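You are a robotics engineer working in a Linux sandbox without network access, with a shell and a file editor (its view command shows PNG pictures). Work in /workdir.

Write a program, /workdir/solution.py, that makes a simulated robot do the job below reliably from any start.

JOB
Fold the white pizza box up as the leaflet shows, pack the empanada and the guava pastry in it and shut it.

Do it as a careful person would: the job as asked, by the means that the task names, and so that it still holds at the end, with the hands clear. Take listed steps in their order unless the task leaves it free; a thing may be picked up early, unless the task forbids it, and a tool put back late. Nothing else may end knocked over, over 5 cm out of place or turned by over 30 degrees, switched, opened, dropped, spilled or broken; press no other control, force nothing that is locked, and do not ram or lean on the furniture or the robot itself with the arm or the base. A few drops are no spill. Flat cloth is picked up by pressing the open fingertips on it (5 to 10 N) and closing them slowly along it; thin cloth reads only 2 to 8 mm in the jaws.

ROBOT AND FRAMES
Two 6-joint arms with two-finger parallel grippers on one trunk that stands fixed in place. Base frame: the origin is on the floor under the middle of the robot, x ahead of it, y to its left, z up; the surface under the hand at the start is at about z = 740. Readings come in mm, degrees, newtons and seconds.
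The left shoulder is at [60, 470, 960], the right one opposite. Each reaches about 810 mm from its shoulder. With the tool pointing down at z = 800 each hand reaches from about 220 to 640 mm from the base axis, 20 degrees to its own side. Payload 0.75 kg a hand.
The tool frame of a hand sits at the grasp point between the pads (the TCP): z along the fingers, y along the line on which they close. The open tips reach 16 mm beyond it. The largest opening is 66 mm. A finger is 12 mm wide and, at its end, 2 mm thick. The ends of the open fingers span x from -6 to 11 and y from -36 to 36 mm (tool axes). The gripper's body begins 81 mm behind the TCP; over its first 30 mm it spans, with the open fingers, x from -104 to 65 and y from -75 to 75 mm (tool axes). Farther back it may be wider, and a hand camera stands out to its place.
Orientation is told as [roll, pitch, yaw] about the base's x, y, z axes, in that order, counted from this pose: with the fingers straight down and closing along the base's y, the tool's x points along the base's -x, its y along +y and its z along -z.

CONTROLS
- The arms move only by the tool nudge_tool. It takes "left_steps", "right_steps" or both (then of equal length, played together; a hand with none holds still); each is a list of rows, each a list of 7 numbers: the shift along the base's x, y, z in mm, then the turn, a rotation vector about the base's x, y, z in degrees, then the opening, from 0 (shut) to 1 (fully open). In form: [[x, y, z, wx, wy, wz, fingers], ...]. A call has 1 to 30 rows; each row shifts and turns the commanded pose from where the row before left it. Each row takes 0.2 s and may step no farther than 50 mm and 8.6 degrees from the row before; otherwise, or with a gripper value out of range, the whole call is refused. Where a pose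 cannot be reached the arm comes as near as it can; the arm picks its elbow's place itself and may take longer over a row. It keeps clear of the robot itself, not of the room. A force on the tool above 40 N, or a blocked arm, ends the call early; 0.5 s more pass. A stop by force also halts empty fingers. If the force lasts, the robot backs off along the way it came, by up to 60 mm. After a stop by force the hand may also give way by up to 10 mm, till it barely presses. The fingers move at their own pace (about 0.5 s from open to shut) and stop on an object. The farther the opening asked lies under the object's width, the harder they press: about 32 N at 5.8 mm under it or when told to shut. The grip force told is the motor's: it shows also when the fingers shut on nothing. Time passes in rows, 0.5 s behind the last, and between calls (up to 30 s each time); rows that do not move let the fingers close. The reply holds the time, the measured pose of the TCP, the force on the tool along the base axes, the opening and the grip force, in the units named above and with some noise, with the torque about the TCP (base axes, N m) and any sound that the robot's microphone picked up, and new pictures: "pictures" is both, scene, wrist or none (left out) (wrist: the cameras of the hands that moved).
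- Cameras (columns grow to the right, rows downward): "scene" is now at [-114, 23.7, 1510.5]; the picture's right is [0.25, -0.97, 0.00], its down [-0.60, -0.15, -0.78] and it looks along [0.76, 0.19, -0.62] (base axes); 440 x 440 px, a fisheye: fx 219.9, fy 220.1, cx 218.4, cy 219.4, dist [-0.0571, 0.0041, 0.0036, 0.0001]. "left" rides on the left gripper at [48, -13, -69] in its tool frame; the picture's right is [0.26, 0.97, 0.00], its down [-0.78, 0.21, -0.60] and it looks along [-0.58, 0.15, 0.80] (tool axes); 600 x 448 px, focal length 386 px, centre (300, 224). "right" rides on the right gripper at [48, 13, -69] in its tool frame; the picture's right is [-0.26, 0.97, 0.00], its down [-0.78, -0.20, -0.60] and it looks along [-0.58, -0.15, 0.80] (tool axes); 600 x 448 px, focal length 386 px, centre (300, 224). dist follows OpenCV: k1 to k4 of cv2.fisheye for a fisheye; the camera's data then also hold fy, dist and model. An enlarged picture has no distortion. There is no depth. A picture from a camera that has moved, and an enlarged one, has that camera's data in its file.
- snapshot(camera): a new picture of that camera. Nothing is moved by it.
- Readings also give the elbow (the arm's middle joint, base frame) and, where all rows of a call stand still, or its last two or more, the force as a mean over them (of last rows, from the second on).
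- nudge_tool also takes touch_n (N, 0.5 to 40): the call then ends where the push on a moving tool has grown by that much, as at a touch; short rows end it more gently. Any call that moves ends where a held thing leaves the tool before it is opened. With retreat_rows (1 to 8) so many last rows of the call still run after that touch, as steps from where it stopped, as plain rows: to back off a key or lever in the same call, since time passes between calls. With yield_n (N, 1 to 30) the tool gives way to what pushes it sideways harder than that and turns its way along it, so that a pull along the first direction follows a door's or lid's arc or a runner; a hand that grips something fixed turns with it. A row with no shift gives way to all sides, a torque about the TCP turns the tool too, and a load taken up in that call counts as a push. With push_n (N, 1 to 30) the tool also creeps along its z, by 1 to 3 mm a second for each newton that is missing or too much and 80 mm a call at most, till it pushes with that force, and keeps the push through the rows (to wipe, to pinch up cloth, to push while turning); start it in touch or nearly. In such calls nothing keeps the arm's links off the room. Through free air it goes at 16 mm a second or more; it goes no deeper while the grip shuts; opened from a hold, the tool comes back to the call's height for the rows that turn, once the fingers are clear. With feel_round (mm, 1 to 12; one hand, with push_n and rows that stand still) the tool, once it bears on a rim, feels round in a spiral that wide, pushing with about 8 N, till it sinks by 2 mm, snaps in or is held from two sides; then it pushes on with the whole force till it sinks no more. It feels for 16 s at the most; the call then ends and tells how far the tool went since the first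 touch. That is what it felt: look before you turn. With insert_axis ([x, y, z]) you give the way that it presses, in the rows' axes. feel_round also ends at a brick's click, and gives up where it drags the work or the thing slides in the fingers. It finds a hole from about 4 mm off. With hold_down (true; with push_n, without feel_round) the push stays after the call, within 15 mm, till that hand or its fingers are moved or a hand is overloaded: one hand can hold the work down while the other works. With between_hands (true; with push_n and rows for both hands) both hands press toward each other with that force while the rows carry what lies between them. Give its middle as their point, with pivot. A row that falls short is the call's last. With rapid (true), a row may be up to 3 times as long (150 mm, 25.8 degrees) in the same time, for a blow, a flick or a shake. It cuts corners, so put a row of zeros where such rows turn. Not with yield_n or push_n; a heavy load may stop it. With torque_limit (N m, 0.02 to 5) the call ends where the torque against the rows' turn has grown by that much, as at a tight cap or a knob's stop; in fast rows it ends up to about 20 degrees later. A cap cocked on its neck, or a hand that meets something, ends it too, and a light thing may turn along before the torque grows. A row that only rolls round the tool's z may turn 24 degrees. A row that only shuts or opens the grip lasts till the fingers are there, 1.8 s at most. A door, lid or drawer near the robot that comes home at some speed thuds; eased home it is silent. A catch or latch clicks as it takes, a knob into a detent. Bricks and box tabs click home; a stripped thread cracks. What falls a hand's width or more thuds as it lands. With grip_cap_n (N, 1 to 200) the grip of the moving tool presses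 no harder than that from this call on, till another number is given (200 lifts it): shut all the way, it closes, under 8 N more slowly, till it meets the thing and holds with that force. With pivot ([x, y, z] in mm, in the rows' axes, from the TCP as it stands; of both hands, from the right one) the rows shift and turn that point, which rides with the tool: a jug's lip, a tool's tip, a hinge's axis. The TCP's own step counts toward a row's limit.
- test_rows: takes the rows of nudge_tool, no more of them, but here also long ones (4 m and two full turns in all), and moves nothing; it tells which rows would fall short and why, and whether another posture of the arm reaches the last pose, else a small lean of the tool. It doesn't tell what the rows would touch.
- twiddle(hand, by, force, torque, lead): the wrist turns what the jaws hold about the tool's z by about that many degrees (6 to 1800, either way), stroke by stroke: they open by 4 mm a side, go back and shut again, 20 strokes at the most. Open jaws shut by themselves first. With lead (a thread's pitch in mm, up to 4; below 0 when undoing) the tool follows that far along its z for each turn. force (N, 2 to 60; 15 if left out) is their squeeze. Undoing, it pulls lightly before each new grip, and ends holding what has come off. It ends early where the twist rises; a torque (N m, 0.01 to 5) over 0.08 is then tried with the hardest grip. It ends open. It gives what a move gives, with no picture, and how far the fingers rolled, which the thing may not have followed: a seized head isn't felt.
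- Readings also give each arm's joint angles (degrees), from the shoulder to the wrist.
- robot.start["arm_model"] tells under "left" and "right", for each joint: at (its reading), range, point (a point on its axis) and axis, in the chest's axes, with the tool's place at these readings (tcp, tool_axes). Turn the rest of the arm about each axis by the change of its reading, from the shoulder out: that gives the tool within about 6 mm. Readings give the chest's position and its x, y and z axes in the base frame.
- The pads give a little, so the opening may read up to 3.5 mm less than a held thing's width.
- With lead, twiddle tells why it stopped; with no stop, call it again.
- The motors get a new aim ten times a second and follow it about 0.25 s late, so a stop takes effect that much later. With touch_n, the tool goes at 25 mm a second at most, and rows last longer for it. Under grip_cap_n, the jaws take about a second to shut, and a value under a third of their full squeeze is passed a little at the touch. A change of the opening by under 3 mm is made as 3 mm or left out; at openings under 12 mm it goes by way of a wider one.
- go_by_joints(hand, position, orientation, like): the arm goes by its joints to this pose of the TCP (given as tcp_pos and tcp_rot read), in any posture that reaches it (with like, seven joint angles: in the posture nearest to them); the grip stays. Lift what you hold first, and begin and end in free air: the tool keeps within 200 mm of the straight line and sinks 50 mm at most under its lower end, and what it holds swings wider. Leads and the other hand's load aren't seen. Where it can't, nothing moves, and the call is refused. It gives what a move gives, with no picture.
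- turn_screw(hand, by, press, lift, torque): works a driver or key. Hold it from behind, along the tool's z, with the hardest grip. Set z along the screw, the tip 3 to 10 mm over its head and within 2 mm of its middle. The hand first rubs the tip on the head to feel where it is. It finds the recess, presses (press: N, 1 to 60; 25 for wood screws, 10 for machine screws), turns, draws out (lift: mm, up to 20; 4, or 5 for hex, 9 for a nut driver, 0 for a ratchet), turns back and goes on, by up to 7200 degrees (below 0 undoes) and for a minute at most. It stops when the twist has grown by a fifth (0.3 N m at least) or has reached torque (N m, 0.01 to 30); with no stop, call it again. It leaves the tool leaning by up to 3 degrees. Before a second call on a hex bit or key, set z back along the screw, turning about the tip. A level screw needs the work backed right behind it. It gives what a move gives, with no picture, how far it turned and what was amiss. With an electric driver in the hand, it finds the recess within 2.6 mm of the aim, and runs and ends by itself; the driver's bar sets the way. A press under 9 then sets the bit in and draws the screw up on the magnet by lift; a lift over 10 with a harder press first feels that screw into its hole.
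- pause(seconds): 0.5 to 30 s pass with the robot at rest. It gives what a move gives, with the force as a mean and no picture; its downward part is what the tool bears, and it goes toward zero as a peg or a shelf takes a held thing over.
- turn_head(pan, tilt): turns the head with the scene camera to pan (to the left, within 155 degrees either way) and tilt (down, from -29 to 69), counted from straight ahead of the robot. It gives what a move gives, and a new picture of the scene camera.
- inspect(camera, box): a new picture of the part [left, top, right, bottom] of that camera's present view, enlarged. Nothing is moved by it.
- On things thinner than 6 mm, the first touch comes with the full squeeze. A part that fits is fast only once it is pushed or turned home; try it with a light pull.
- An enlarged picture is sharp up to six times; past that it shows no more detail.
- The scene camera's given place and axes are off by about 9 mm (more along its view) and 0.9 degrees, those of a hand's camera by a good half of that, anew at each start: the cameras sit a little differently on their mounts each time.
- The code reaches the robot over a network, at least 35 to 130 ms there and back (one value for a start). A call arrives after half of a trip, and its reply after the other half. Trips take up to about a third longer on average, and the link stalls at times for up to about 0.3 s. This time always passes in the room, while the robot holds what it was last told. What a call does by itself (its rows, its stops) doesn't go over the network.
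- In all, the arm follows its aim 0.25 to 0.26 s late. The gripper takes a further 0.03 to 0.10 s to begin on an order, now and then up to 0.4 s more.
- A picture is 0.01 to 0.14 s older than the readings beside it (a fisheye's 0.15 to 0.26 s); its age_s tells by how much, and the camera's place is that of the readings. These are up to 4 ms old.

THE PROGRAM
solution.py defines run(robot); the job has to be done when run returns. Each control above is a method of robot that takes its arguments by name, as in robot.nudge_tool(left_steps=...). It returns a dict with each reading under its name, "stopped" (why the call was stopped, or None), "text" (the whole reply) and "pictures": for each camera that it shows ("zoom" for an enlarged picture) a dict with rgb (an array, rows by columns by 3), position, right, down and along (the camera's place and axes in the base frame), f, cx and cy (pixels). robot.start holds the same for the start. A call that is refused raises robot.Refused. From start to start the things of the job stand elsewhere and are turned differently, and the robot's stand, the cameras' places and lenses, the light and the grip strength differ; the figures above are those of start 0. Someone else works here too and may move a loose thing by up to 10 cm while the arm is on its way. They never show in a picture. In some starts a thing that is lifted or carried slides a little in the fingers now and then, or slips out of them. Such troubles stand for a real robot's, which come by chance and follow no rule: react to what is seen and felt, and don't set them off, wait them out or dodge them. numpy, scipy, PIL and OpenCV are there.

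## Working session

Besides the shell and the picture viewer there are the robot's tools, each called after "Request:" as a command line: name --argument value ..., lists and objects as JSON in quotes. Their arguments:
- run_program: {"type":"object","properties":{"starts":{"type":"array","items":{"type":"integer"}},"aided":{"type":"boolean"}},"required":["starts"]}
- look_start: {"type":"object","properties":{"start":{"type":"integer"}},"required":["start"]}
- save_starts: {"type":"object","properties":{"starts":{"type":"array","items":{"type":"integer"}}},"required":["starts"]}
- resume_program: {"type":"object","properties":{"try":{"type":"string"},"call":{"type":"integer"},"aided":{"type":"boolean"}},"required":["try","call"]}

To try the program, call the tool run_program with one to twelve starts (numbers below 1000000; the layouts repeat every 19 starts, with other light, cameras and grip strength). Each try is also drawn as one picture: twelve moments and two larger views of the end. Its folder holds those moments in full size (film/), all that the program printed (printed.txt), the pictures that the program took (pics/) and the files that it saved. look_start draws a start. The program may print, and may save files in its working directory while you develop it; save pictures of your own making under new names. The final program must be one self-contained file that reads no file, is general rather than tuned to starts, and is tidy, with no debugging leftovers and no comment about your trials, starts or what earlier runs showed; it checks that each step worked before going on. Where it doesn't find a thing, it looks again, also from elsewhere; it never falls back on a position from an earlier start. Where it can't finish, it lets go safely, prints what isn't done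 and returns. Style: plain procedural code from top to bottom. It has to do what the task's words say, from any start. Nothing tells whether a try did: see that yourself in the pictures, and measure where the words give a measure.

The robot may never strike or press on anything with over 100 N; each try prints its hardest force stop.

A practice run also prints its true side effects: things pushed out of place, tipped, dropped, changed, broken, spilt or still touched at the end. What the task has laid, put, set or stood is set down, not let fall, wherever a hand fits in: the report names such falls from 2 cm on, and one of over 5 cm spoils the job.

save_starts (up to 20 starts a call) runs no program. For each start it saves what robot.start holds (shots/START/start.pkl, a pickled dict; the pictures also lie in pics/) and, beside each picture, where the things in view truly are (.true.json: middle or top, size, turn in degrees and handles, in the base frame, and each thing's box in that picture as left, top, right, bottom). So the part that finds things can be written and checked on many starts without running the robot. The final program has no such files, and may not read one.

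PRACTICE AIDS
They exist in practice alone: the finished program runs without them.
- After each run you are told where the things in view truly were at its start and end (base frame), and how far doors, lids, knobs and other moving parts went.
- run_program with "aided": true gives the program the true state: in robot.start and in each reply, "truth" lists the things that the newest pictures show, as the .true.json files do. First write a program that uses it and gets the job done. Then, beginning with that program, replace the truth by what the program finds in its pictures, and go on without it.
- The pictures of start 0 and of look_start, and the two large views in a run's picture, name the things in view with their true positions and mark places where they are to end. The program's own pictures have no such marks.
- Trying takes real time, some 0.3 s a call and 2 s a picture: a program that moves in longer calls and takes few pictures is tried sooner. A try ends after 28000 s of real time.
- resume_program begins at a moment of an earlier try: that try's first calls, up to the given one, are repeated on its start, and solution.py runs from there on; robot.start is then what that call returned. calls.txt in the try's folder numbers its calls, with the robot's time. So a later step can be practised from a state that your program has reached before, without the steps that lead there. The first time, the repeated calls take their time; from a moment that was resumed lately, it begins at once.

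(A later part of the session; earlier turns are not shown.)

View /workdir/pics/all_scene.png

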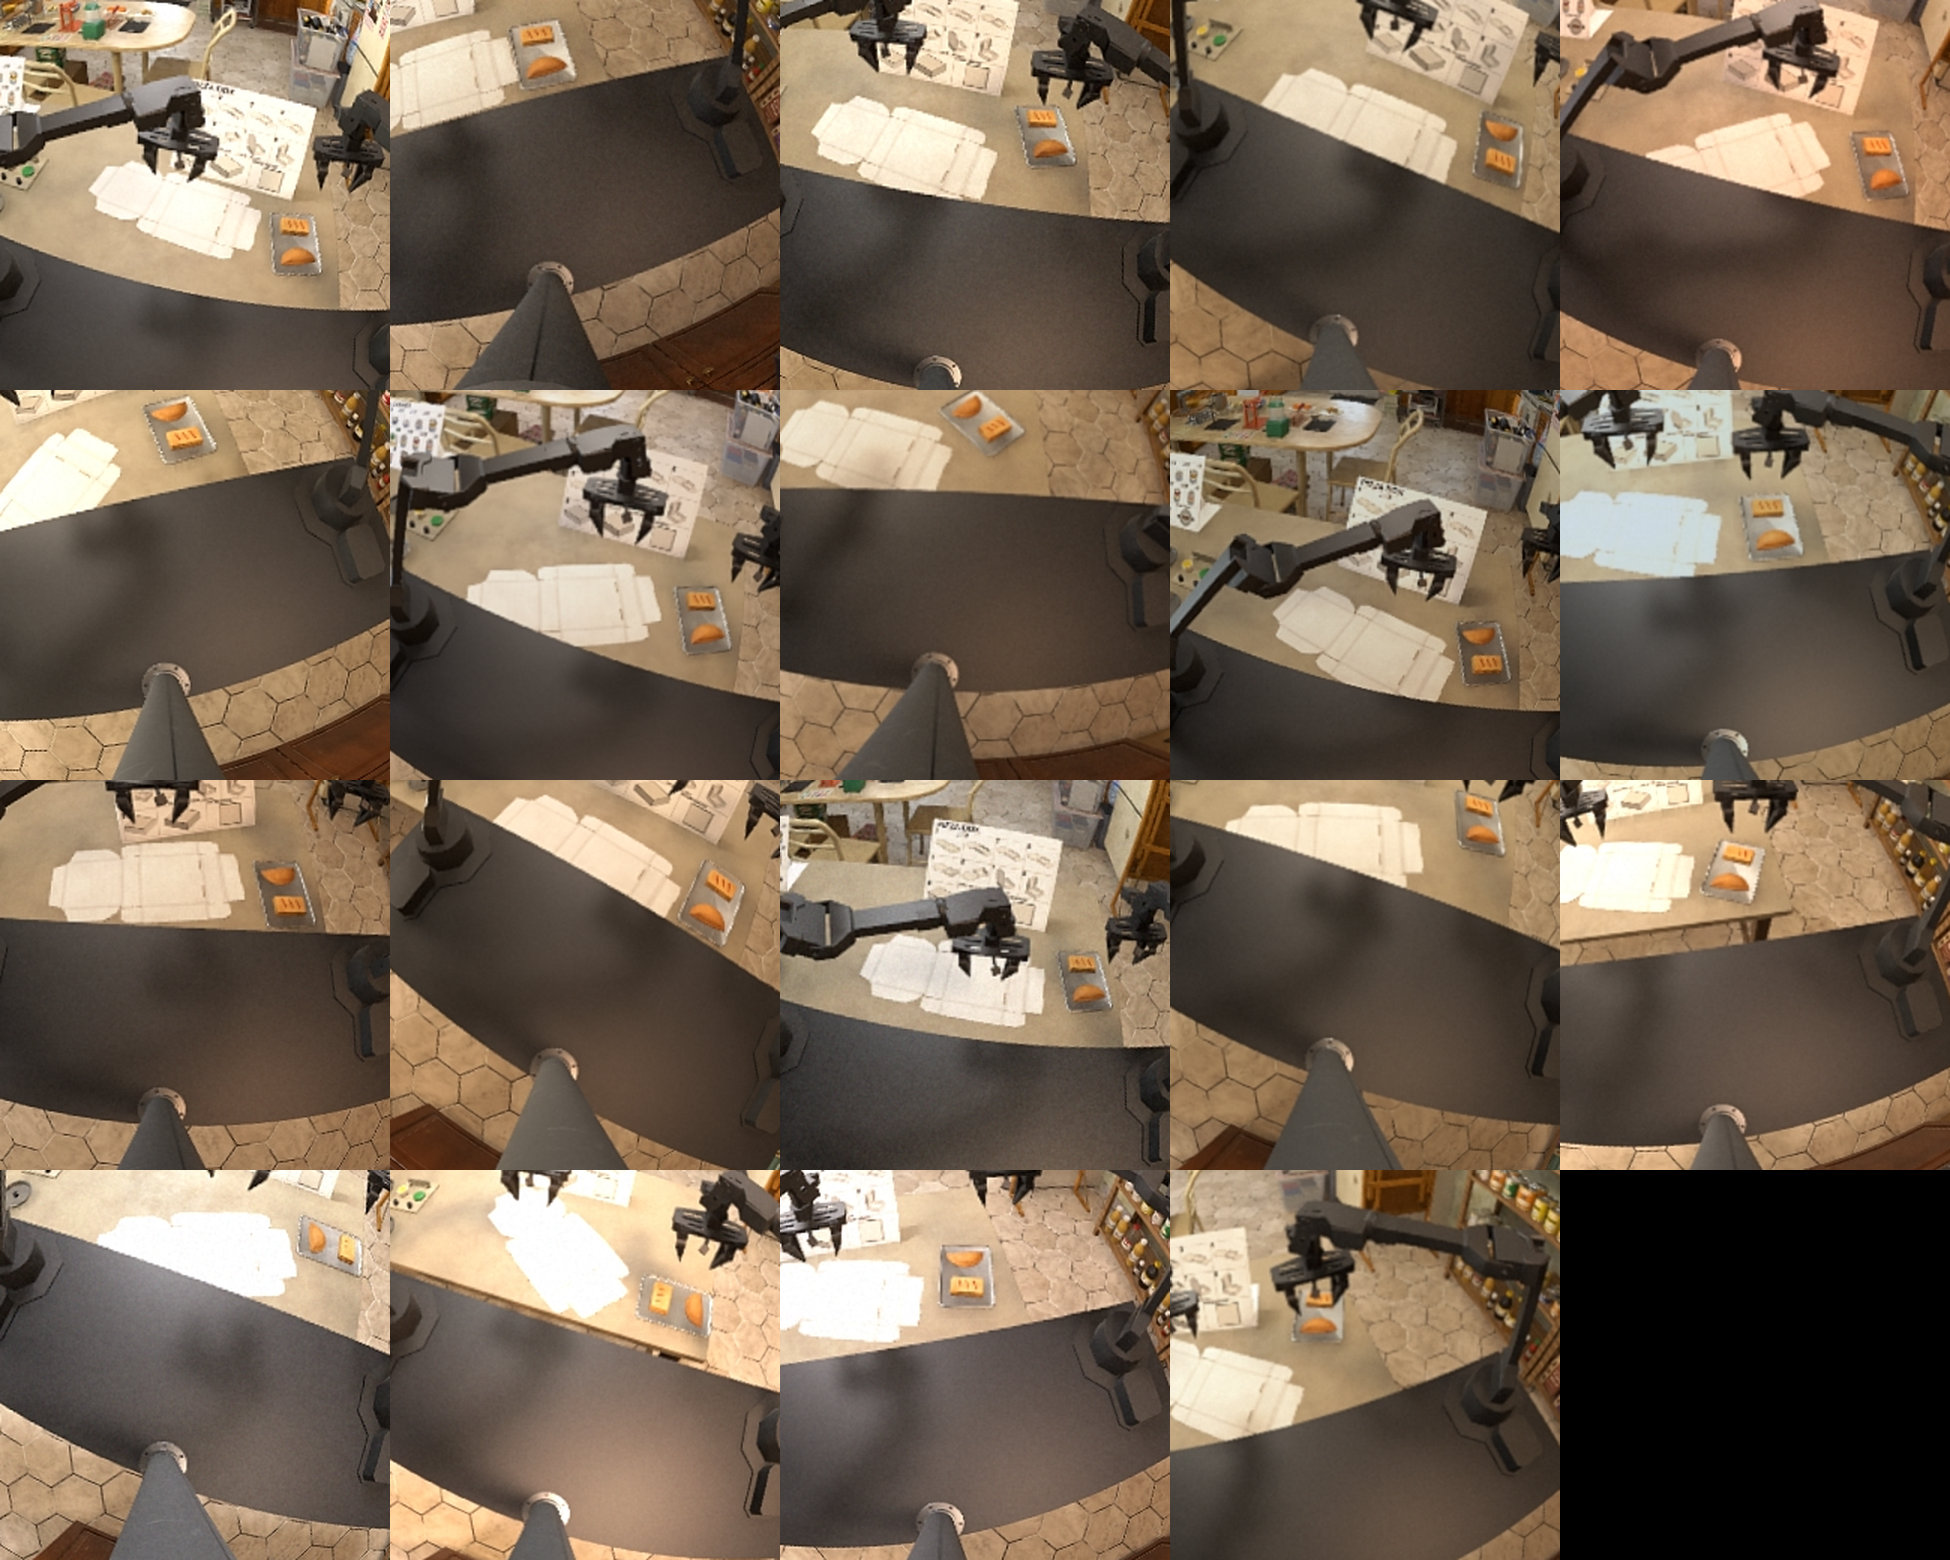

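```bash
cd /workdir; cat > solution.py <<'E'
import numpy as np
from PIL import Image
def run(robot):
    r=robot.nudge_tool(left_steps=[[0,40,0,0,0,0,1]]*6, right_steps=[[0,-25,0,0,0,0,1]]*6)
    print(r['text'])
    r=robot.turn_head(pan=0,tilt=42)
    print(r['text'])
    p=r['pictures']['scene']
    for b in ([150,130,290,270],[150,140,225,215],[215,140,290,215],[150,190,225,265],[215,190,290,265],[100,220,300,360]):
        r=robot.inspect(camera='scene',box=b)
        print(r['text'],{k:(v if k!='rgb' else v.shape) for k,v in r['pictures']['zoom'].items()})
E
```

```text
(no output)
```

Request:
run_program --starts '[0]' --aided true

```text
start 0: the program ran to its end; ended at 4 s after 8 calls; force stops 0; side effects: none; picture: runs/002_start0/film.png
truly, at the start (base frame, mm): white pizza box middle [483.0, 73.0, 741.0], turned -9.0 degrees; empanada middle [377.0, -240.0, 755.0], turned -78.0 degrees; white pizza box inside top [484.0, 75.0, 743.0], turned -9.0 degrees; guava pastry middle [477.0, -230.0, 755.0], turned -88.0 degrees; white pizza box left side middle [379.0, 90.0, 741.0], turned to 0.0 degrees (shut 90.0, open 0.0); white pizza box left back ear middle [397.0, 199.0, 741.0], turned to 0.0 degrees (shut 90.0, open 0.0); small baking sheet middle [427.0, -235.0, 744.0], turned -84.0 degrees; white pizza box left front ear middle [361.0, -21.0, 741.0], turned to -0.0 degrees (shut 90.0, open 0.0); white pizza box back wall middle [501.0, 183.0, 741.0], turned to -0.0 degrees (shut 90.0, open 0.0); white pizza box front wall middle [466.0, -36.0, 741.0], turned to -0.0 degrees (shut 90.0, open 0.0); white pizza box left lid wing middle [425.0, 305.0, 741.0], turned to 0.0 degrees (shut 90.0, open 0.0); white pizza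 box inner wall middle [457.0, -90.0, 741.0], turned to 0.0 degrees (shut 90.0, open 0.0); white pizza box wall top middle [461.0, -63.0, 741.0], turned to -0.0 degrees (shut 90.0, open 0.0); white pizza box lid middle [518.0, 287.0, 741.0], turned to 0.0 degrees (shut 90.0, open 0.0); white pizza box right side middle [588.0, 56.0, 741.0], turned to 0.0 degrees (shut 90.0, open 0.0); white pizza box right back ear middle [605.0, 165.0, 741.0], turned to 0.0 degrees (shut 90.0, open 0.0)
truly, at the end (base frame, mm): white pizza box middle [483.0, 73.0, 741.0], turned -9.0 degrees; empanada middle [377.0, -240.0, 755.0], turned -78.0 degrees; white pizza box inside top [484.0, 75.0, 743.0], turned -9.0 degrees; guava pastry middle [477.0, -230.0, 755.0], turned -88.0 degrees; white pizza box left lid wing middle [425.0, 305.0, 741.0], turned to 0.0 degrees (shut 90.0, open 0.0); white pizza box left back ear middle [397.0, 199.0, 741.0], turned to 0.0 degrees (shut 90.0, open 0.0); small baking sheet middle [427.0, -235.0, 744.0], turned -84.0 degrees; white pizza box lid middle [518.0, 287.0, 741.0], turned to 0.0 degrees (shut 90.0, open 0.0); white pizza box lid flap middle [535.0, 386.0, 741.0], turned to 0.0 degrees (shut 90.0, open 0.0); white pizza box back wall middle [501.0, 183.0, 741.0], turned to -0.0 degrees (shut 90.0, open 0.0); white pizza box left side middle [379.0, 90.0, 741.0], turned to 0.0 degrees (shut 90.0, open 0.0); white pizza box right lid wing middle [613.0, 274.0, 741.0], turned to 0.0 degrees (shut 90.0, open 0.0); sauce lid middle [480.0, 652.0, 754.0], turned -90.0 degrees; white pizza box inner wall middle [457.0, -90.0, 741.0], turned to 0.0 degrees (shut 90.0, open 0.0); white pizza box right back ear middle [605.0, 165.0, 741.0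], turned to 0.0 degrees (shut 90.0, open 0.0)
truly, parts that move: white pizza box left side turns from 90 (shut) to 0 (open) degrees: 0 at the start, 0 to 0 on the way, 0 at the end; white pizza box left back ear turns from 90 (shut) to 0 (open) degrees: 0 at the start, 0 to 0 on the way, 0 at the end; white pizza box left front ear turns from 90 (shut) to 0 (open) degrees: -0 at the start, -0 to -0 on the way, -0 at the end; white pizza box back wall turns from 90 (shut) to 0 (open) degrees: -0 at the start, -0 to -0 on the way, -0 at the end; white pizza box front wall turns from 90 (shut) to 0 (open) degrees: -0 at the start, -0 to -0 on the way, -0 at the end; white pizza box left lid wing turns from 90 (shut) to 0 (open) degrees: 0 at the start, 0 to 0 on the way, 0 at the end; white pizza box inner wall turns from 90 (shut) to 0 (open) degrees: 0 at the start, 0 to 0 on the way, 0 at the end; white pizza box wall top turns from 90 (shut) to 0 (open) degrees: -0 at the start, -0 to -0 on the way, -0 at the end
 3.6]
left_ft_torque: [0.13, 0.24, -0.02]
left_grip_width: 66.0
left_finger_force: 0.1
left_joint angles: [22.1, -10.6, 0.0, 105.2, 0.1, 86.9, 21.9]
left_elbow: [63.0, 469.1, 1266.0]
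right_tcp_pos: [354.8, -371.9, 1063.5]
right_tcp_rot: [-0.2, 1.5, 0.0]
right_wrist_force: [9.0, 3.6, 3.8]
right_ft_torque: [-0.03, 0.26, -0.02]
right_grip_width: 66.0
right_finger_force: 0.0
right_joint angles: [18.2, -8.3, 0.0, 98.7, 0.3, 91.0, 18.2]
right_elbow: [75.0, -465.0, 1265.1]
chest position: [0.1, -0.1, 960.1]
chest axes: [[1.0, 0.0, 0.0], [0.0, 1.0, 0.0], [0.0, 0.0, 1.0]]
head pan, tilt: [0.1, 42.1]
2.81 times; it has an f, cx and cy of its own {'position': array([-1.1390e+02,  1.0000e-01,  1.5047e+03]), 'right': array([ 0.0017, -1.    ,  0.    ]), 'down': array([-0.67  , -0.0012, -0.7424]), 'along': array([ 0.7424,  0.0013, -0.67  ]), 'f': 617.0, 'cx': 214.4, 'cy': 284.6, 'age_s': 0.22, 'rgb': (440, 440, 3)}
5.31 times; it has an f, cx and cy of its own {'position': array([-1.1390e+02,  1.0000e-01,  1.5047e+03]), 'right': array([ 0.0017, -1.    ,  0.    ]), 'down': array([-0.67  , -0.0012, -0.7424]), 'along': array([ 0.7424,  0.0013, -0.67  ]), 'f': 1168.6, 'cx': 401.2, 'cy': 463.2, 'age_s': 0.217, 'rgb': (440, 440, 3)}
5.29 times; it has an f, cx and cy of its own {'position': array([-1.1390e+02,  1.0000e-01,  1.5047e+03]), 'right': array([ 0.0017, -1.    ,  0.    ]), 'down': array([-0.67  , -0.0012, -0.7424]), 'along': array([ 0.7424,  0.0013, -0.67  ]), 'f': 1162.8, 'cx': 20.1, 'cy': 463.0, 'age_s': 0.192, 'rgb': (440, 440, 3)}
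5.56 times; it has an f, cx and cy of its own {'position': array([-1.1390e+02,  1.0000e-01,  1.5047e+03]), 'right': array([ 0.0017, -1.    ,  0.    ]), 'down': array([-0.67  , -0.0012, -0.7424]), 'along': array([ 0.7424,  0.0013, -0.67  ]), 'f': 1223.2, 'cx': 402.5, 'cy': 171.0, 'age_s': 0.212, 'rgb': (440, 440, 3)}
5.53 times; it has an f, cx and cy of its own {'position': array([-1.1390e+02,  1.0000e-01,  1.5047e+03]), 'right': array([ 0.0017, -1.    ,  0.    ]), 'down': array([-0.67  , -0.0012, -0.7424]), 'along': array([ 0.7424,  0.0013, -0.67  ]), 'f': 1216.9, 'cx': 18.8, 'cy': 171.3, 'age_s': 0.219, 'rgb': (440, 440, 3)}
1.61 times; it has an f, cx and cy of its own {'position': array([-1.1390e+02,  1.0000e-01,  1.5047e+03]), 'right': array([ 0.0017, -1.    ,  0.    ]), 'down': array([-0.67  , -0.0012, -0.7424]), 'along': array([ 0.7424,  0.0013, -0.67  ]), 'f': 354.0, 'cx': 269.9, 'cy': 59.2, 'age_s': 0.193, 'rgb': (440, 440, 3)}
```

```bash
cd /workdir; ls -R runs; cat runs/002_start0/calls.txt; python3 -c "
from PIL import Image
import glob
fs=sorted(glob.glob('runs/002_start0/pics/*zoom*.png'))
W=Image.new('RGB',(660*3,660*2))
for i,f in enumerate(fs): W.paste(Image.open(f).resize((660,660),Image.LANCZOS),((i%3)*660,(i//3)*660))
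W.save('pics/m.png')
"
```

```text
runs:
002_start0

runs/002_start0:
calls.txt
film
film.png
pics
printed.txt
solution.py

runs/002_start0/film:
00_0s.png
01_0s.png
02_0s.png
03_3s.png
04_3s.png
05_3s.png
06_3s.png
07_3s.png
08_3s.png
09_4s.png
10_4s.png
11_4s.png

runs/002_start0/pics:
000_left.json
000_left.png
000_right.json
000_right.png
000_scene.json
000_scene.png
002_scene.json
002_scene.png
003_zoom.json
003_zoom.png
004_zoom.json
004_zoom.png
005_zoom.json
005_zoom.png
006_zoom.json
006_zoom.png
007_zoom.json
007_zoom.png
008_zoom.json
008_zoom.png
1 1.8 s nudge_tool
2 3.1 s turn_head
3 3.2 s inspect
4 3.3 s inspect
5 3.5 s inspect
6 3.6 s inspect
7 3.7 s inspect
8 3.9 s inspect
```

View /workdir/pics/m.png

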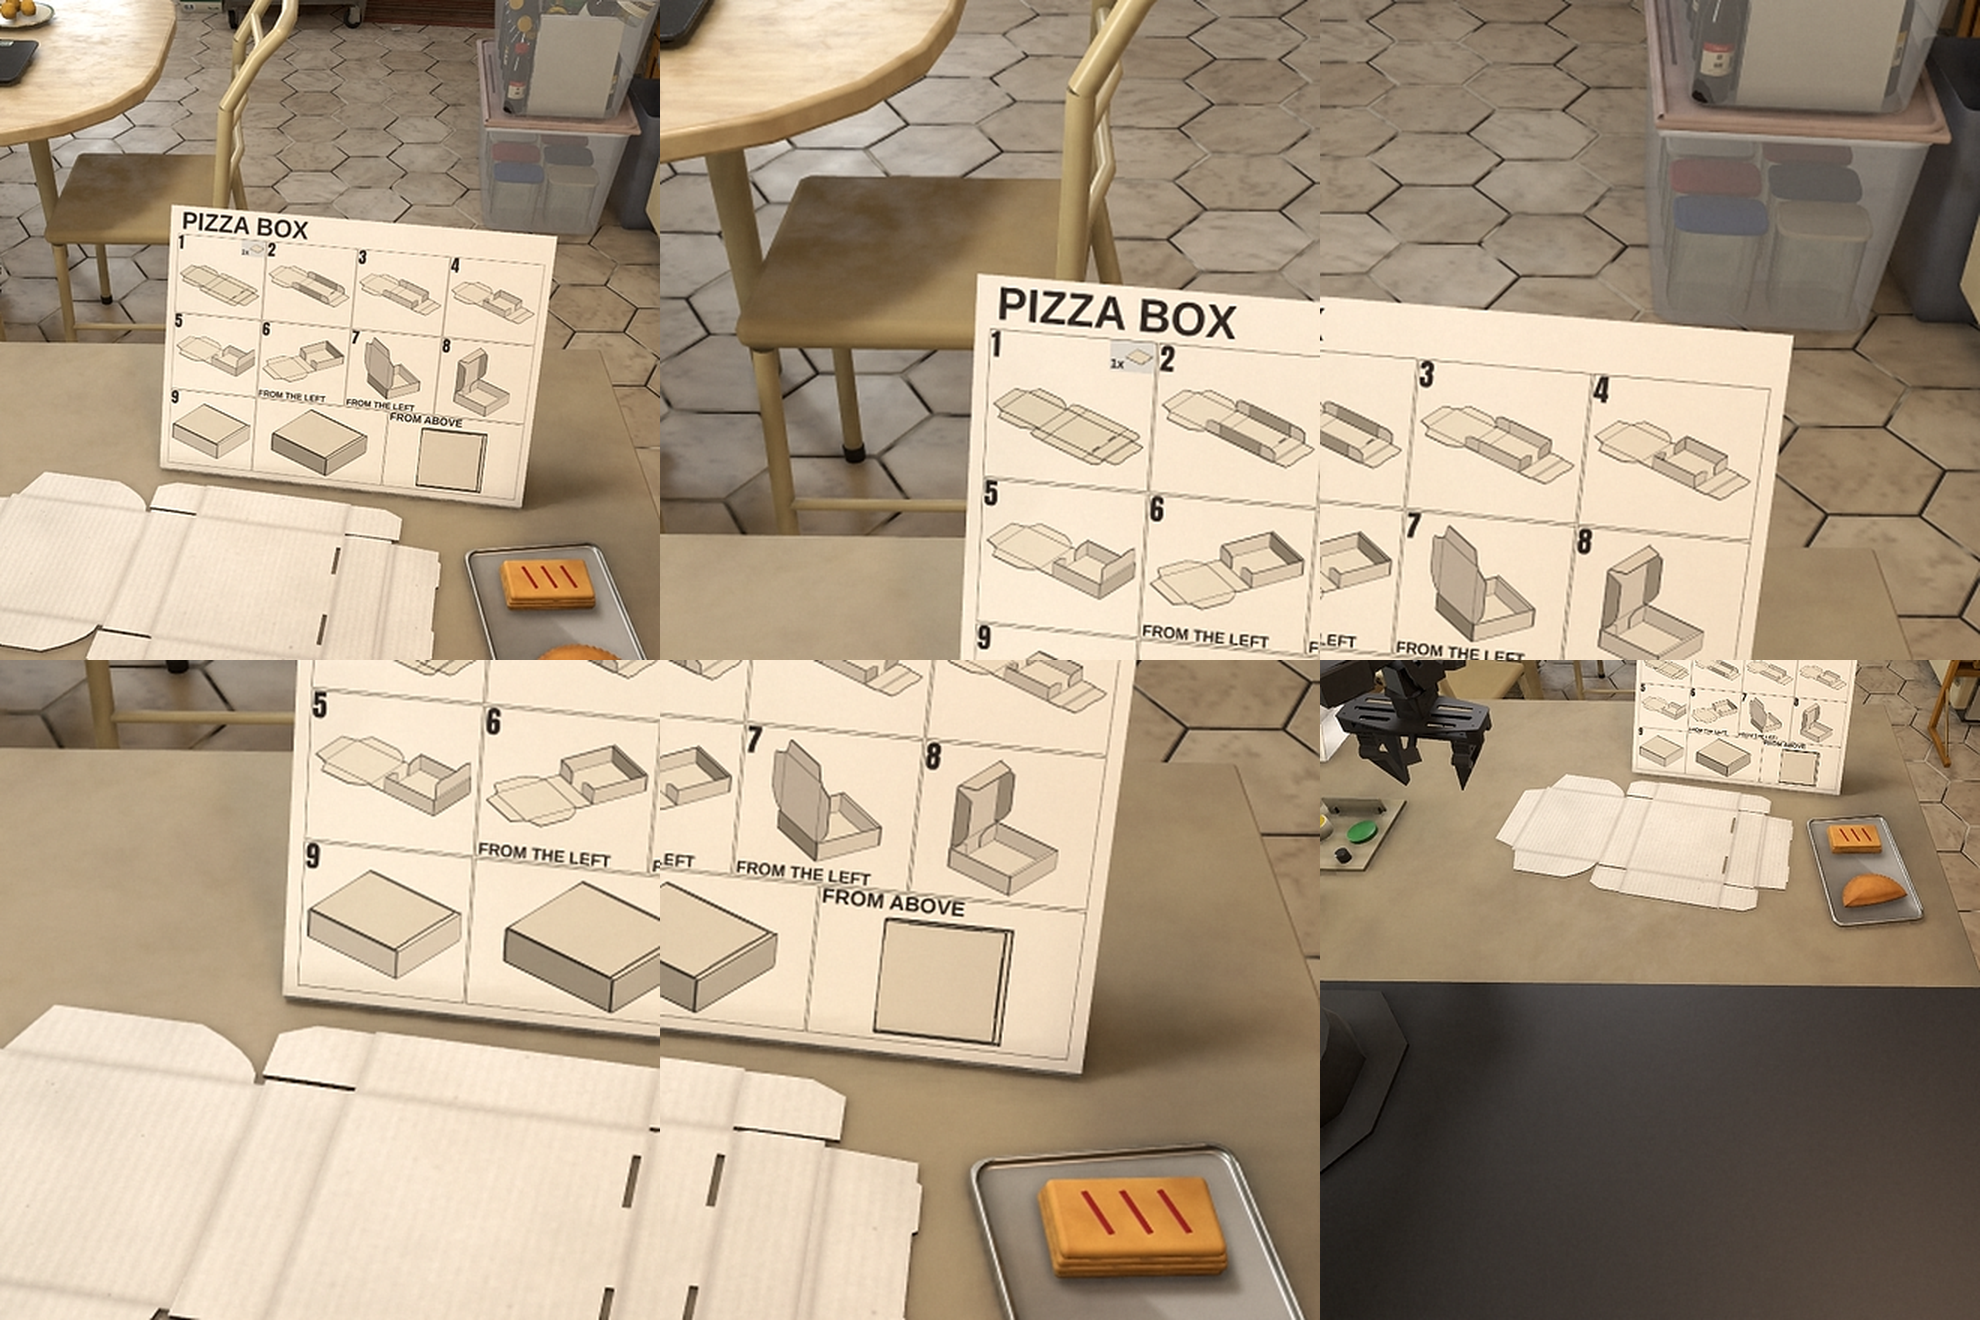

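View /workdir/runs/002_start0/film.png

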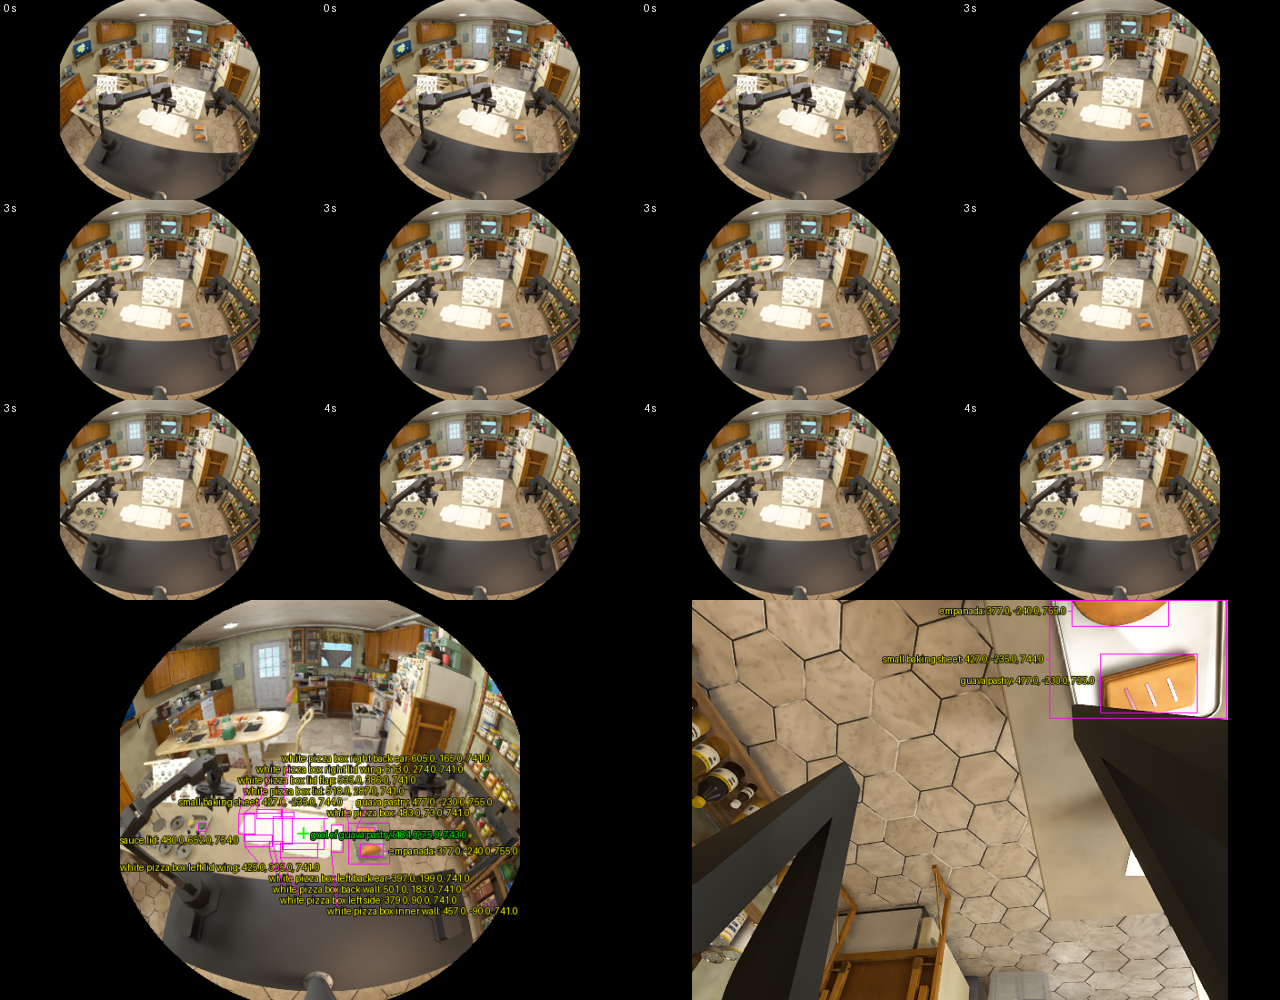

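```bash
cd /workdir; mkdir -p dev; cat > dev/viz.py <<'E'
import json,pickle,glob,os
import numpy as np, cv2
from PIL import Image, ImageDraw
def load(png):
    c=json.load(open(png[:-4]+'.json'))
    c={k:(np.array(v) if isinstance(v,list) else v) for k,v in c.items()}
    c['rgb']=np.array(Image.open(png).convert('RGB'))
    return c
def project(c,P):
    d=np.asarray(P,float)-c['position']
    x,y,z=d@c['right'],d@c['down'],d@c['along']
    if c.get('model')=='fisheye':
        r=np.hypot(x,y)+1e-9; th=np.arctan2(r,z); k=c['dist']
        td=th*(1+k[0]*th**2+k[1]*th**4+k[2]*th**6+k[3]*th**8)
        return np.stack([c['cx']+c['f']*td*x/r,c['cy']+c['fy']*td*y/r],-1)
    z=np.maximum(z,1e-3)
    return np.stack([c['cx']+c['f']*x/z,c['cy']+c['f']*y/z],-1)
def top(c,x0,x1,y0,y1,s,z=742):
    xs=np.arange(x1,x0,-s); ys=np.arange(y1,y0,-s)
    X,Y=np.meshgrid(xs,ys,indexing='ij')
    uv=project(c,np.stack([X,Y,np.full_like(X,z,dtype=float)],-1)).astype(np.float32)
    return cv2.remap(c['rgb'],uv[...,0],uv[...,1],cv2.INTER_CUBIC)
def montage(fs,out,cols=3,w=640,labels=None):
    ims=[Image.open(f).convert('RGB') if isinstance(f,str) else Image.fromarray(f) for f in fs]
    ims=[im.resize((w,int(im.height*w/im.width)),Image.LANCZOS) for im in ims]
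    h=max(i.height for i in ims)
    W=Image.new('RGB',(w*cols,h*((len(ims)+cols-1)//cols)))
    d=ImageDraw.Draw(W)
    for i,im in enumerate(ims):
        W.paste(im,((i%cols)*w,(i//cols)*h))
        t=labels[i] if labels else (os.path.basename(fs[i]) if isinstance(fs[i],str) else str(i))
        d.rectangle([(i%cols)*w,(i//cols)*h,(i%cols)*w+7*len(t)+4,(i//cols)*h+12],fill=(0,0,0))
        d.text(((i%cols)*w+2,(i//cols)*h),t,fill=(255,255,0))
    W.save(out)
E
cat > dev/m.py <<'E'
import sys,glob
sys.path.insert(0,'/workdir/dev')
from viz import *
import argparse
a=argparse.ArgumentParser(); a.add_argument('run',nargs='?',default='last'); a.add_argument('-p',default='*'); a.add_argument('-c',type=int,default=3); a.add_argument('-w',type=int,default=500); a.add_argument('-a',type=int,default=1); a.add_argument('-b',type=int,default=9999); a.add_argument('-s',type=int,default=1)
a=a.parse_args()
run=sorted(glob.glob('/workdir/runs/*'))[-1] if a.run=='last' else sorted(glob.glob('/workdir/runs/'+a.run+'*'))[-1]
fs=[f for f in sorted(glob.glob(run+'/pics/*'+a.p+'*.png')) if a.a<=int(os.path.basename(f).split('_')[0])<=a.b][::a.s]
print(run,len(fs))
montage(fs,'/workdir/pics/m.png',a.c,a.w)
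E
python3 -c "
import sys; sys.path.insert(0,'dev')
from viz import *
ims=[]
for s in range(19):
    c=load(f'shots/{s}/pics/000_scene.png')
    im=top(c,100,900,-500,750,2.6)
    for x in range(100,900,100): cv2.line(im,(0,int((900-x)/2.6)),(8,int((900-x)/2.6)),(255,0,0))
    cv2.line(im,(int(750/2.6),0),(int(750/2.6),400),(0,0,255)); cv2.line(im,(0,int(500/2.6)),(600,int(500/2.6)),(0,0,255))
    ims.append(im)
montage(ims,'pics/m.png',4,480)
"
```

```text
(no output)
```

View /workdir/pics/m.png

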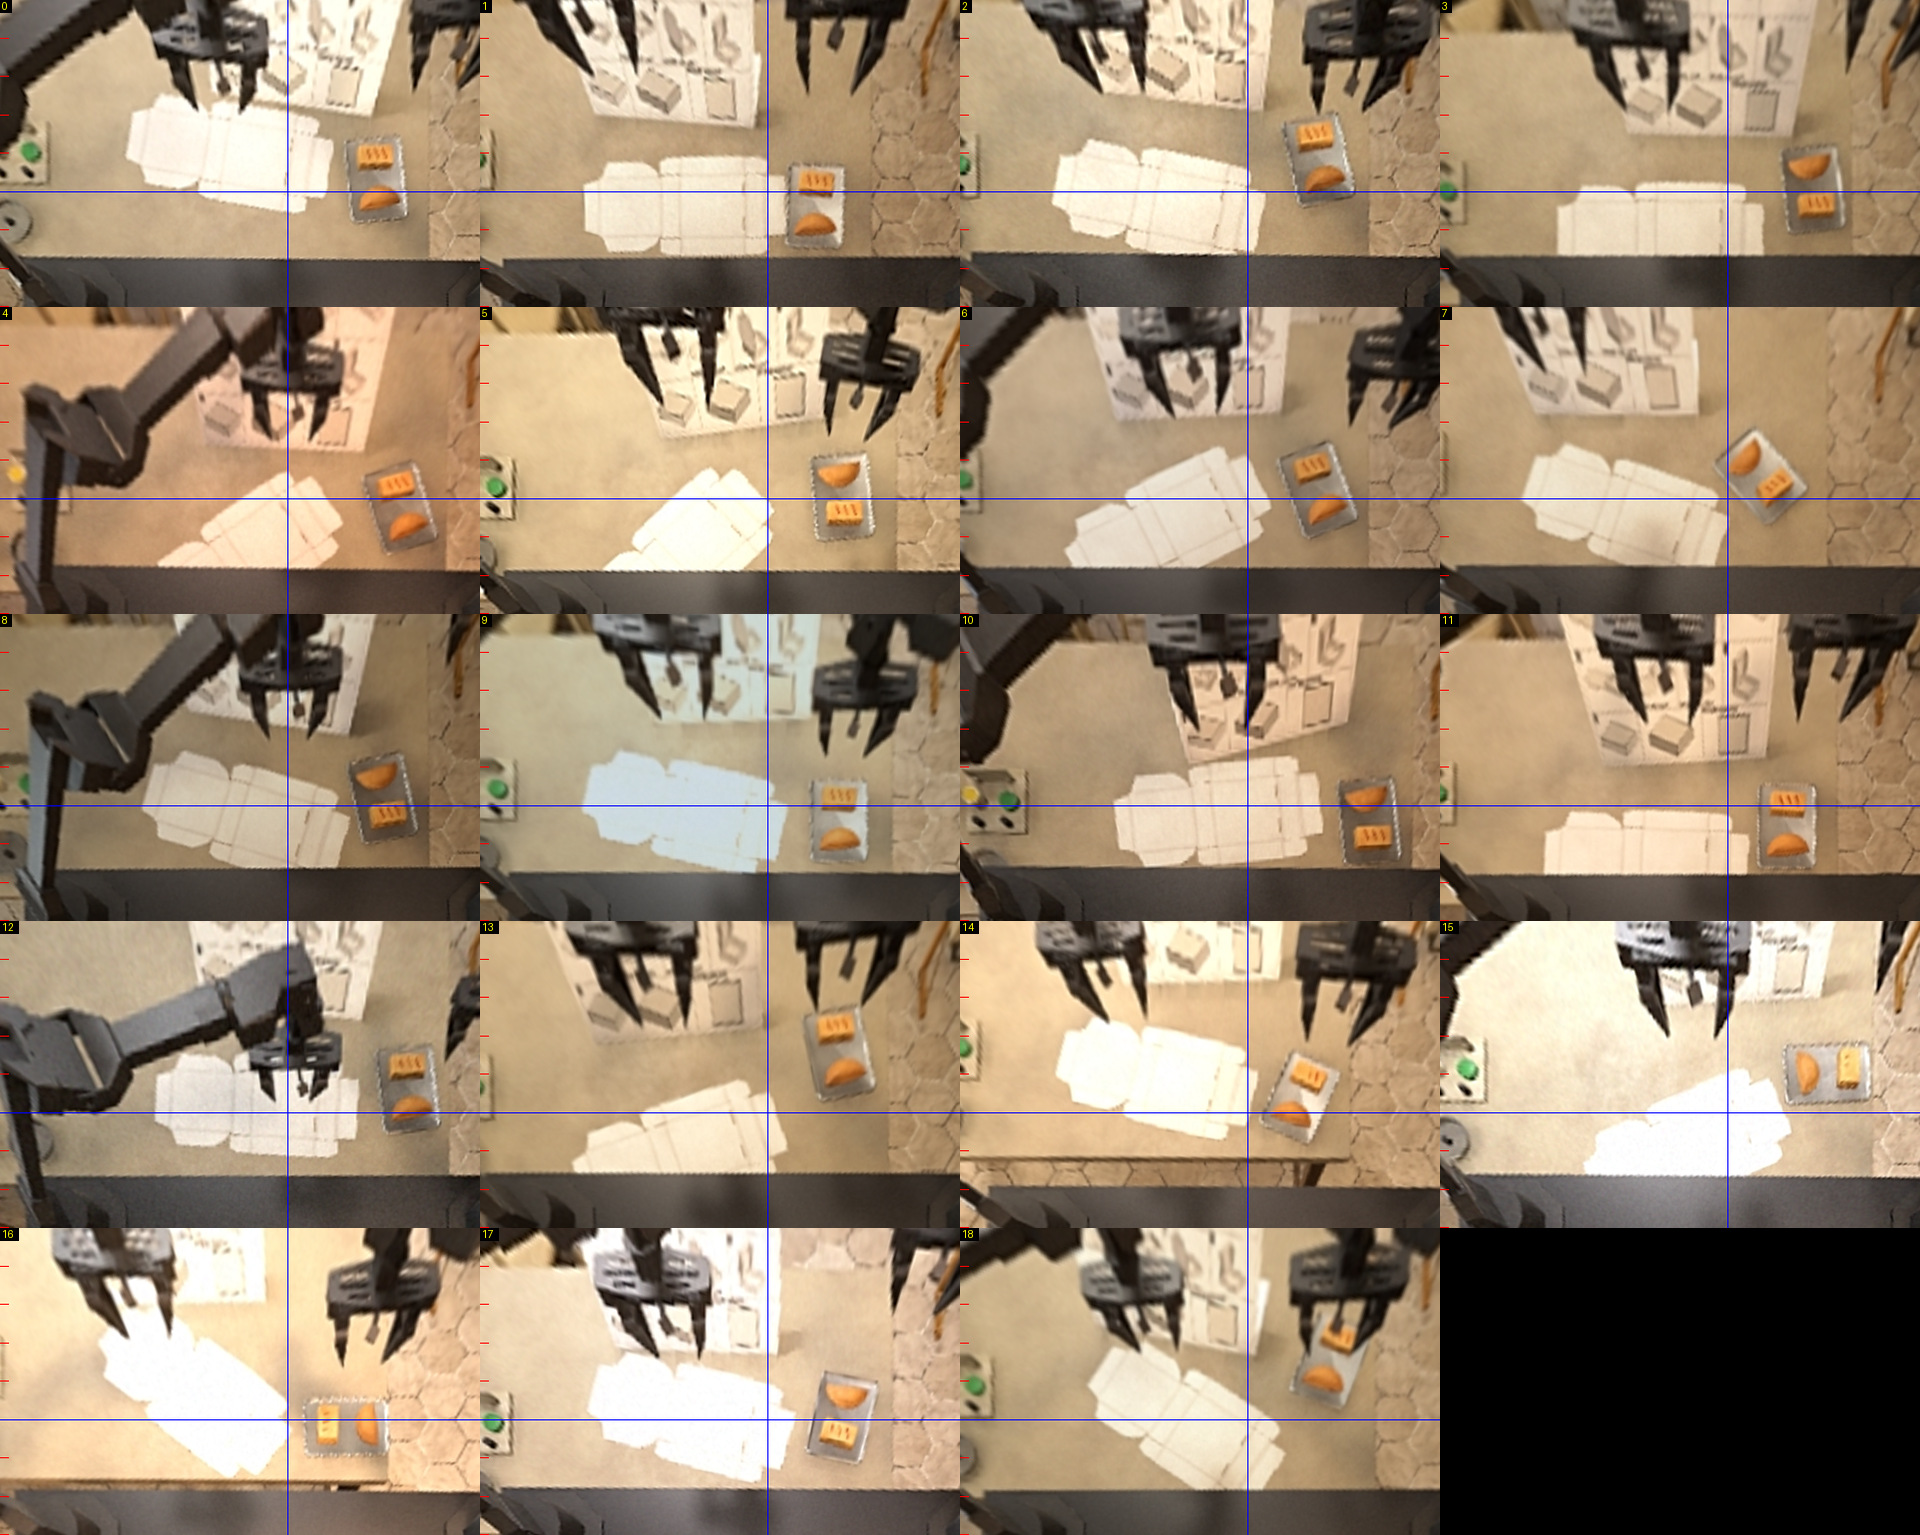

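```bash
cd /workdir; cat > dev/lib0.py <<'E'
import numpy as np, json, pickle
from scipy.spatial.transform import Rotation as Rot
np.set_printoptions(precision=1,suppress=True,linewidth=200)
R0=np.diag([-1.,1,-1])
def rpy(r,p,y): return Rot.from_euler('xyz',[r,p,y],degrees=True).as_matrix()@R0
def rv(v): return Rot.from_rotvec(np.asarray(v,float),degrees=True).as_matrix()
def to_rv(M): return Rot.from_matrix(M).as_rotvec(degrees=True)
class S: pass
def init(robot,cmd=None):
    S.robot=robot; S.r=robot.start; S.n=0
    S.cmd={h:[np.array(S.r[h+'_tcp_pos'],float),rpy(*S.r[h+'_tcp_rot']),min(1,S.r[h+'_grip_width']/66)] for h in('left','right')}
def meas(h): return np.array(S.r[h+'_tcp_pos'],float),rpy(*S.r[h+'_tcp_rot'])
def show(tag,hs=('left','right')):
    for h in hs:
        p,R=meas(h)
        print(S.n,tag,h[0],'p',p,'err',p-S.cmd[h][0],'rerr',to_rv(R@S.cmd[h][1].T),'F',np.array(S.r[h+'_wrist_force']),'w',S.r[h+'_grip_width'],'gf',S.r[h+'_finger_force'],'stop:',S.r['stopped'])
def call(name,**kw):
    r=getattr(S.robot,name)(**kw); S.n+=1
    if 'left_tcp_pos' in r: S.r=r
    return r
def go(tag='',left=None,right=None,step=35,turn=7,n=None,quiet=False,**kw):
    T={h:(t if isinstance(t,list) else [t]) for h,t in(('left',left),('right',right)) if t is not None}
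    rows={h:[] for h in T}
    for i in range(max(len(t) for t in T.values())):
        D={}
        for h,t in T.items():
            p,R,g=t[min(i,len(t)-1)]
            c=S.cmd[h]
            p=c[0] if p is None else np.array(p,float); R=c[1] if R is None else R; g=c[2] if g is None else g
            D[h]=(p-c[0],to_rv(R@c[1].T),g); S.cmd[h]=[p,R,g]
        k=max(n or 1,*[int(np.ceil(max(np.linalg.norm(d[0])/step,np.linalg.norm(d[1])/turn))) for d in D.values()])
        for h,d in D.items(): rows[h]+=[[*map(float,d[0]/k),*map(float,d[1]/k),float(d[2])]]*k
    N=len(next(iter(rows.values())))
    for a in range(0,N,30):
        r=call('nudge_tool',**{h+'_steps':rows[h][a:a+30] for h in rows},**kw)
        if r['stopped']: break
    if not quiet: show(tag,T)
    extra=[l for l in r['text'].split('\n') if not l.startswith(('left_','right_','t:','chest','head'))]
    if extra: print('   text:',extra)
    return r
def project(c,P):
    d=np.asarray(P,float)-c['position']
    x,y,z=d@c['right'],d@c['down'],d@c['along']
    if c.get('model')=='fisheye':
        r=np.hypot(x,y)+1e-9; th=np.arctan2(r,z); k=c['dist']
        td=th*(1+k[0]*th**2+k[1]*th**4+k[2]*th**6+k[3]*th**8)
        return np.stack([c['cx']+c['f']*td*x/r,c['cy']+c['fy']*td*y/r],-1)
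    return np.stack([c['cx']+c['f']*x/z,c['cy']+c['f']*y/z],-1)
def head(pan,tilt):
    S.scene=call('turn_head',pan=pan,tilt=tilt)['pictures']['scene']
def zoom(P,half=40):
    u,v=project(S.scene,P)
    r=call('inspect',camera='scene',box=[int(u-half),int(v-half),int(u+half),int(v+half)])
    angles(r)
    return r
SHORT={'left side':'LS','right side':'RS','left back ear':'LBE','right back ear':'RBE','left front ear':'LFE','right front ear':'RFE','back wall':'BW','front wall':'FW','wall top':'WT','inner wall':'IW','lid':'LID','lid flap':'FLAP','left lid wing':'LW','right lid wing':'RW'}
def things(r):
    t=r.get('truth') or []
    if isinstance(t,dict): t=t['things']
    return {x['name']:x for x in t}
def angles(r):
    T=things(r); b=T.get('white pizza box')
    print('   ',S.n,'box',b and (b['centre'],b['yaw'],b['tilt']),' '.join(f"{SHORT[n[16:]]}={t['now']:.0f}" for n,t in sorted(T.items()) if n[16:] in SHORT and 'now' in t))
E
cat > dev/e1.py <<'E'
def run(robot):
    init(robot)
    print(robot.start.get('truth'))
    head(10,52)
    go('zero',right=(None,None,None),n=2)
    go('zero',right=(None,None,None),n=2)
    go('a',right=([330,-50,900],rpy(0,0,0),1),left=([330,400,1000],rpy(0,0,0),1))
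    go('zero',right=(None,None,None),n=2)
    go('zero',right=(None,None,None),n=2)
    zoom([330,-50,950],45)
    for d in ([0,0,-3],[0,0,-3],[0,0,3],[0,0,3],[3,0,0],[3,0,0],[-3,0,0],[-3,0,0],[0,3,0],[0,3,0],[0,-3,0],[0,-3,0]):
        go(str(d),right=(S.cmd['right'][0]+d,None,None))
    go('b',right=([380,50,900],rpy(0,0,90),1),pictures='wrist')
    zoom([380,50,950],45)
    go('c',right=([400,50,950],rpy(0,-45,0),1),pictures='wrist')
    zoom([370,50,980],45)
    go('c',right=([400,50,950],rpy(0,-45,0),0),n=4,pictures='wrist')
    zoom([370,50,980],45)
    go('c',right=([400,50,950],rpy(50,0,0),0),pictures='wrist')
    zoom([400,20,980],45)
    go('c',right=([400,50,950],rpy(50,0,0),1),n=4,pictures='wrist')
    zoom([400,20,980],45)
E
cat > dev/mk.sh <<'E'
#!/bin/bash
cd /workdir/dev; cat "$@" > ../solution.py; python3 -m py_compile ../solution.py
E
chmod +x dev/mk.sh; dev/mk.sh lib0.py e1.py
```

```text
(no output)
```

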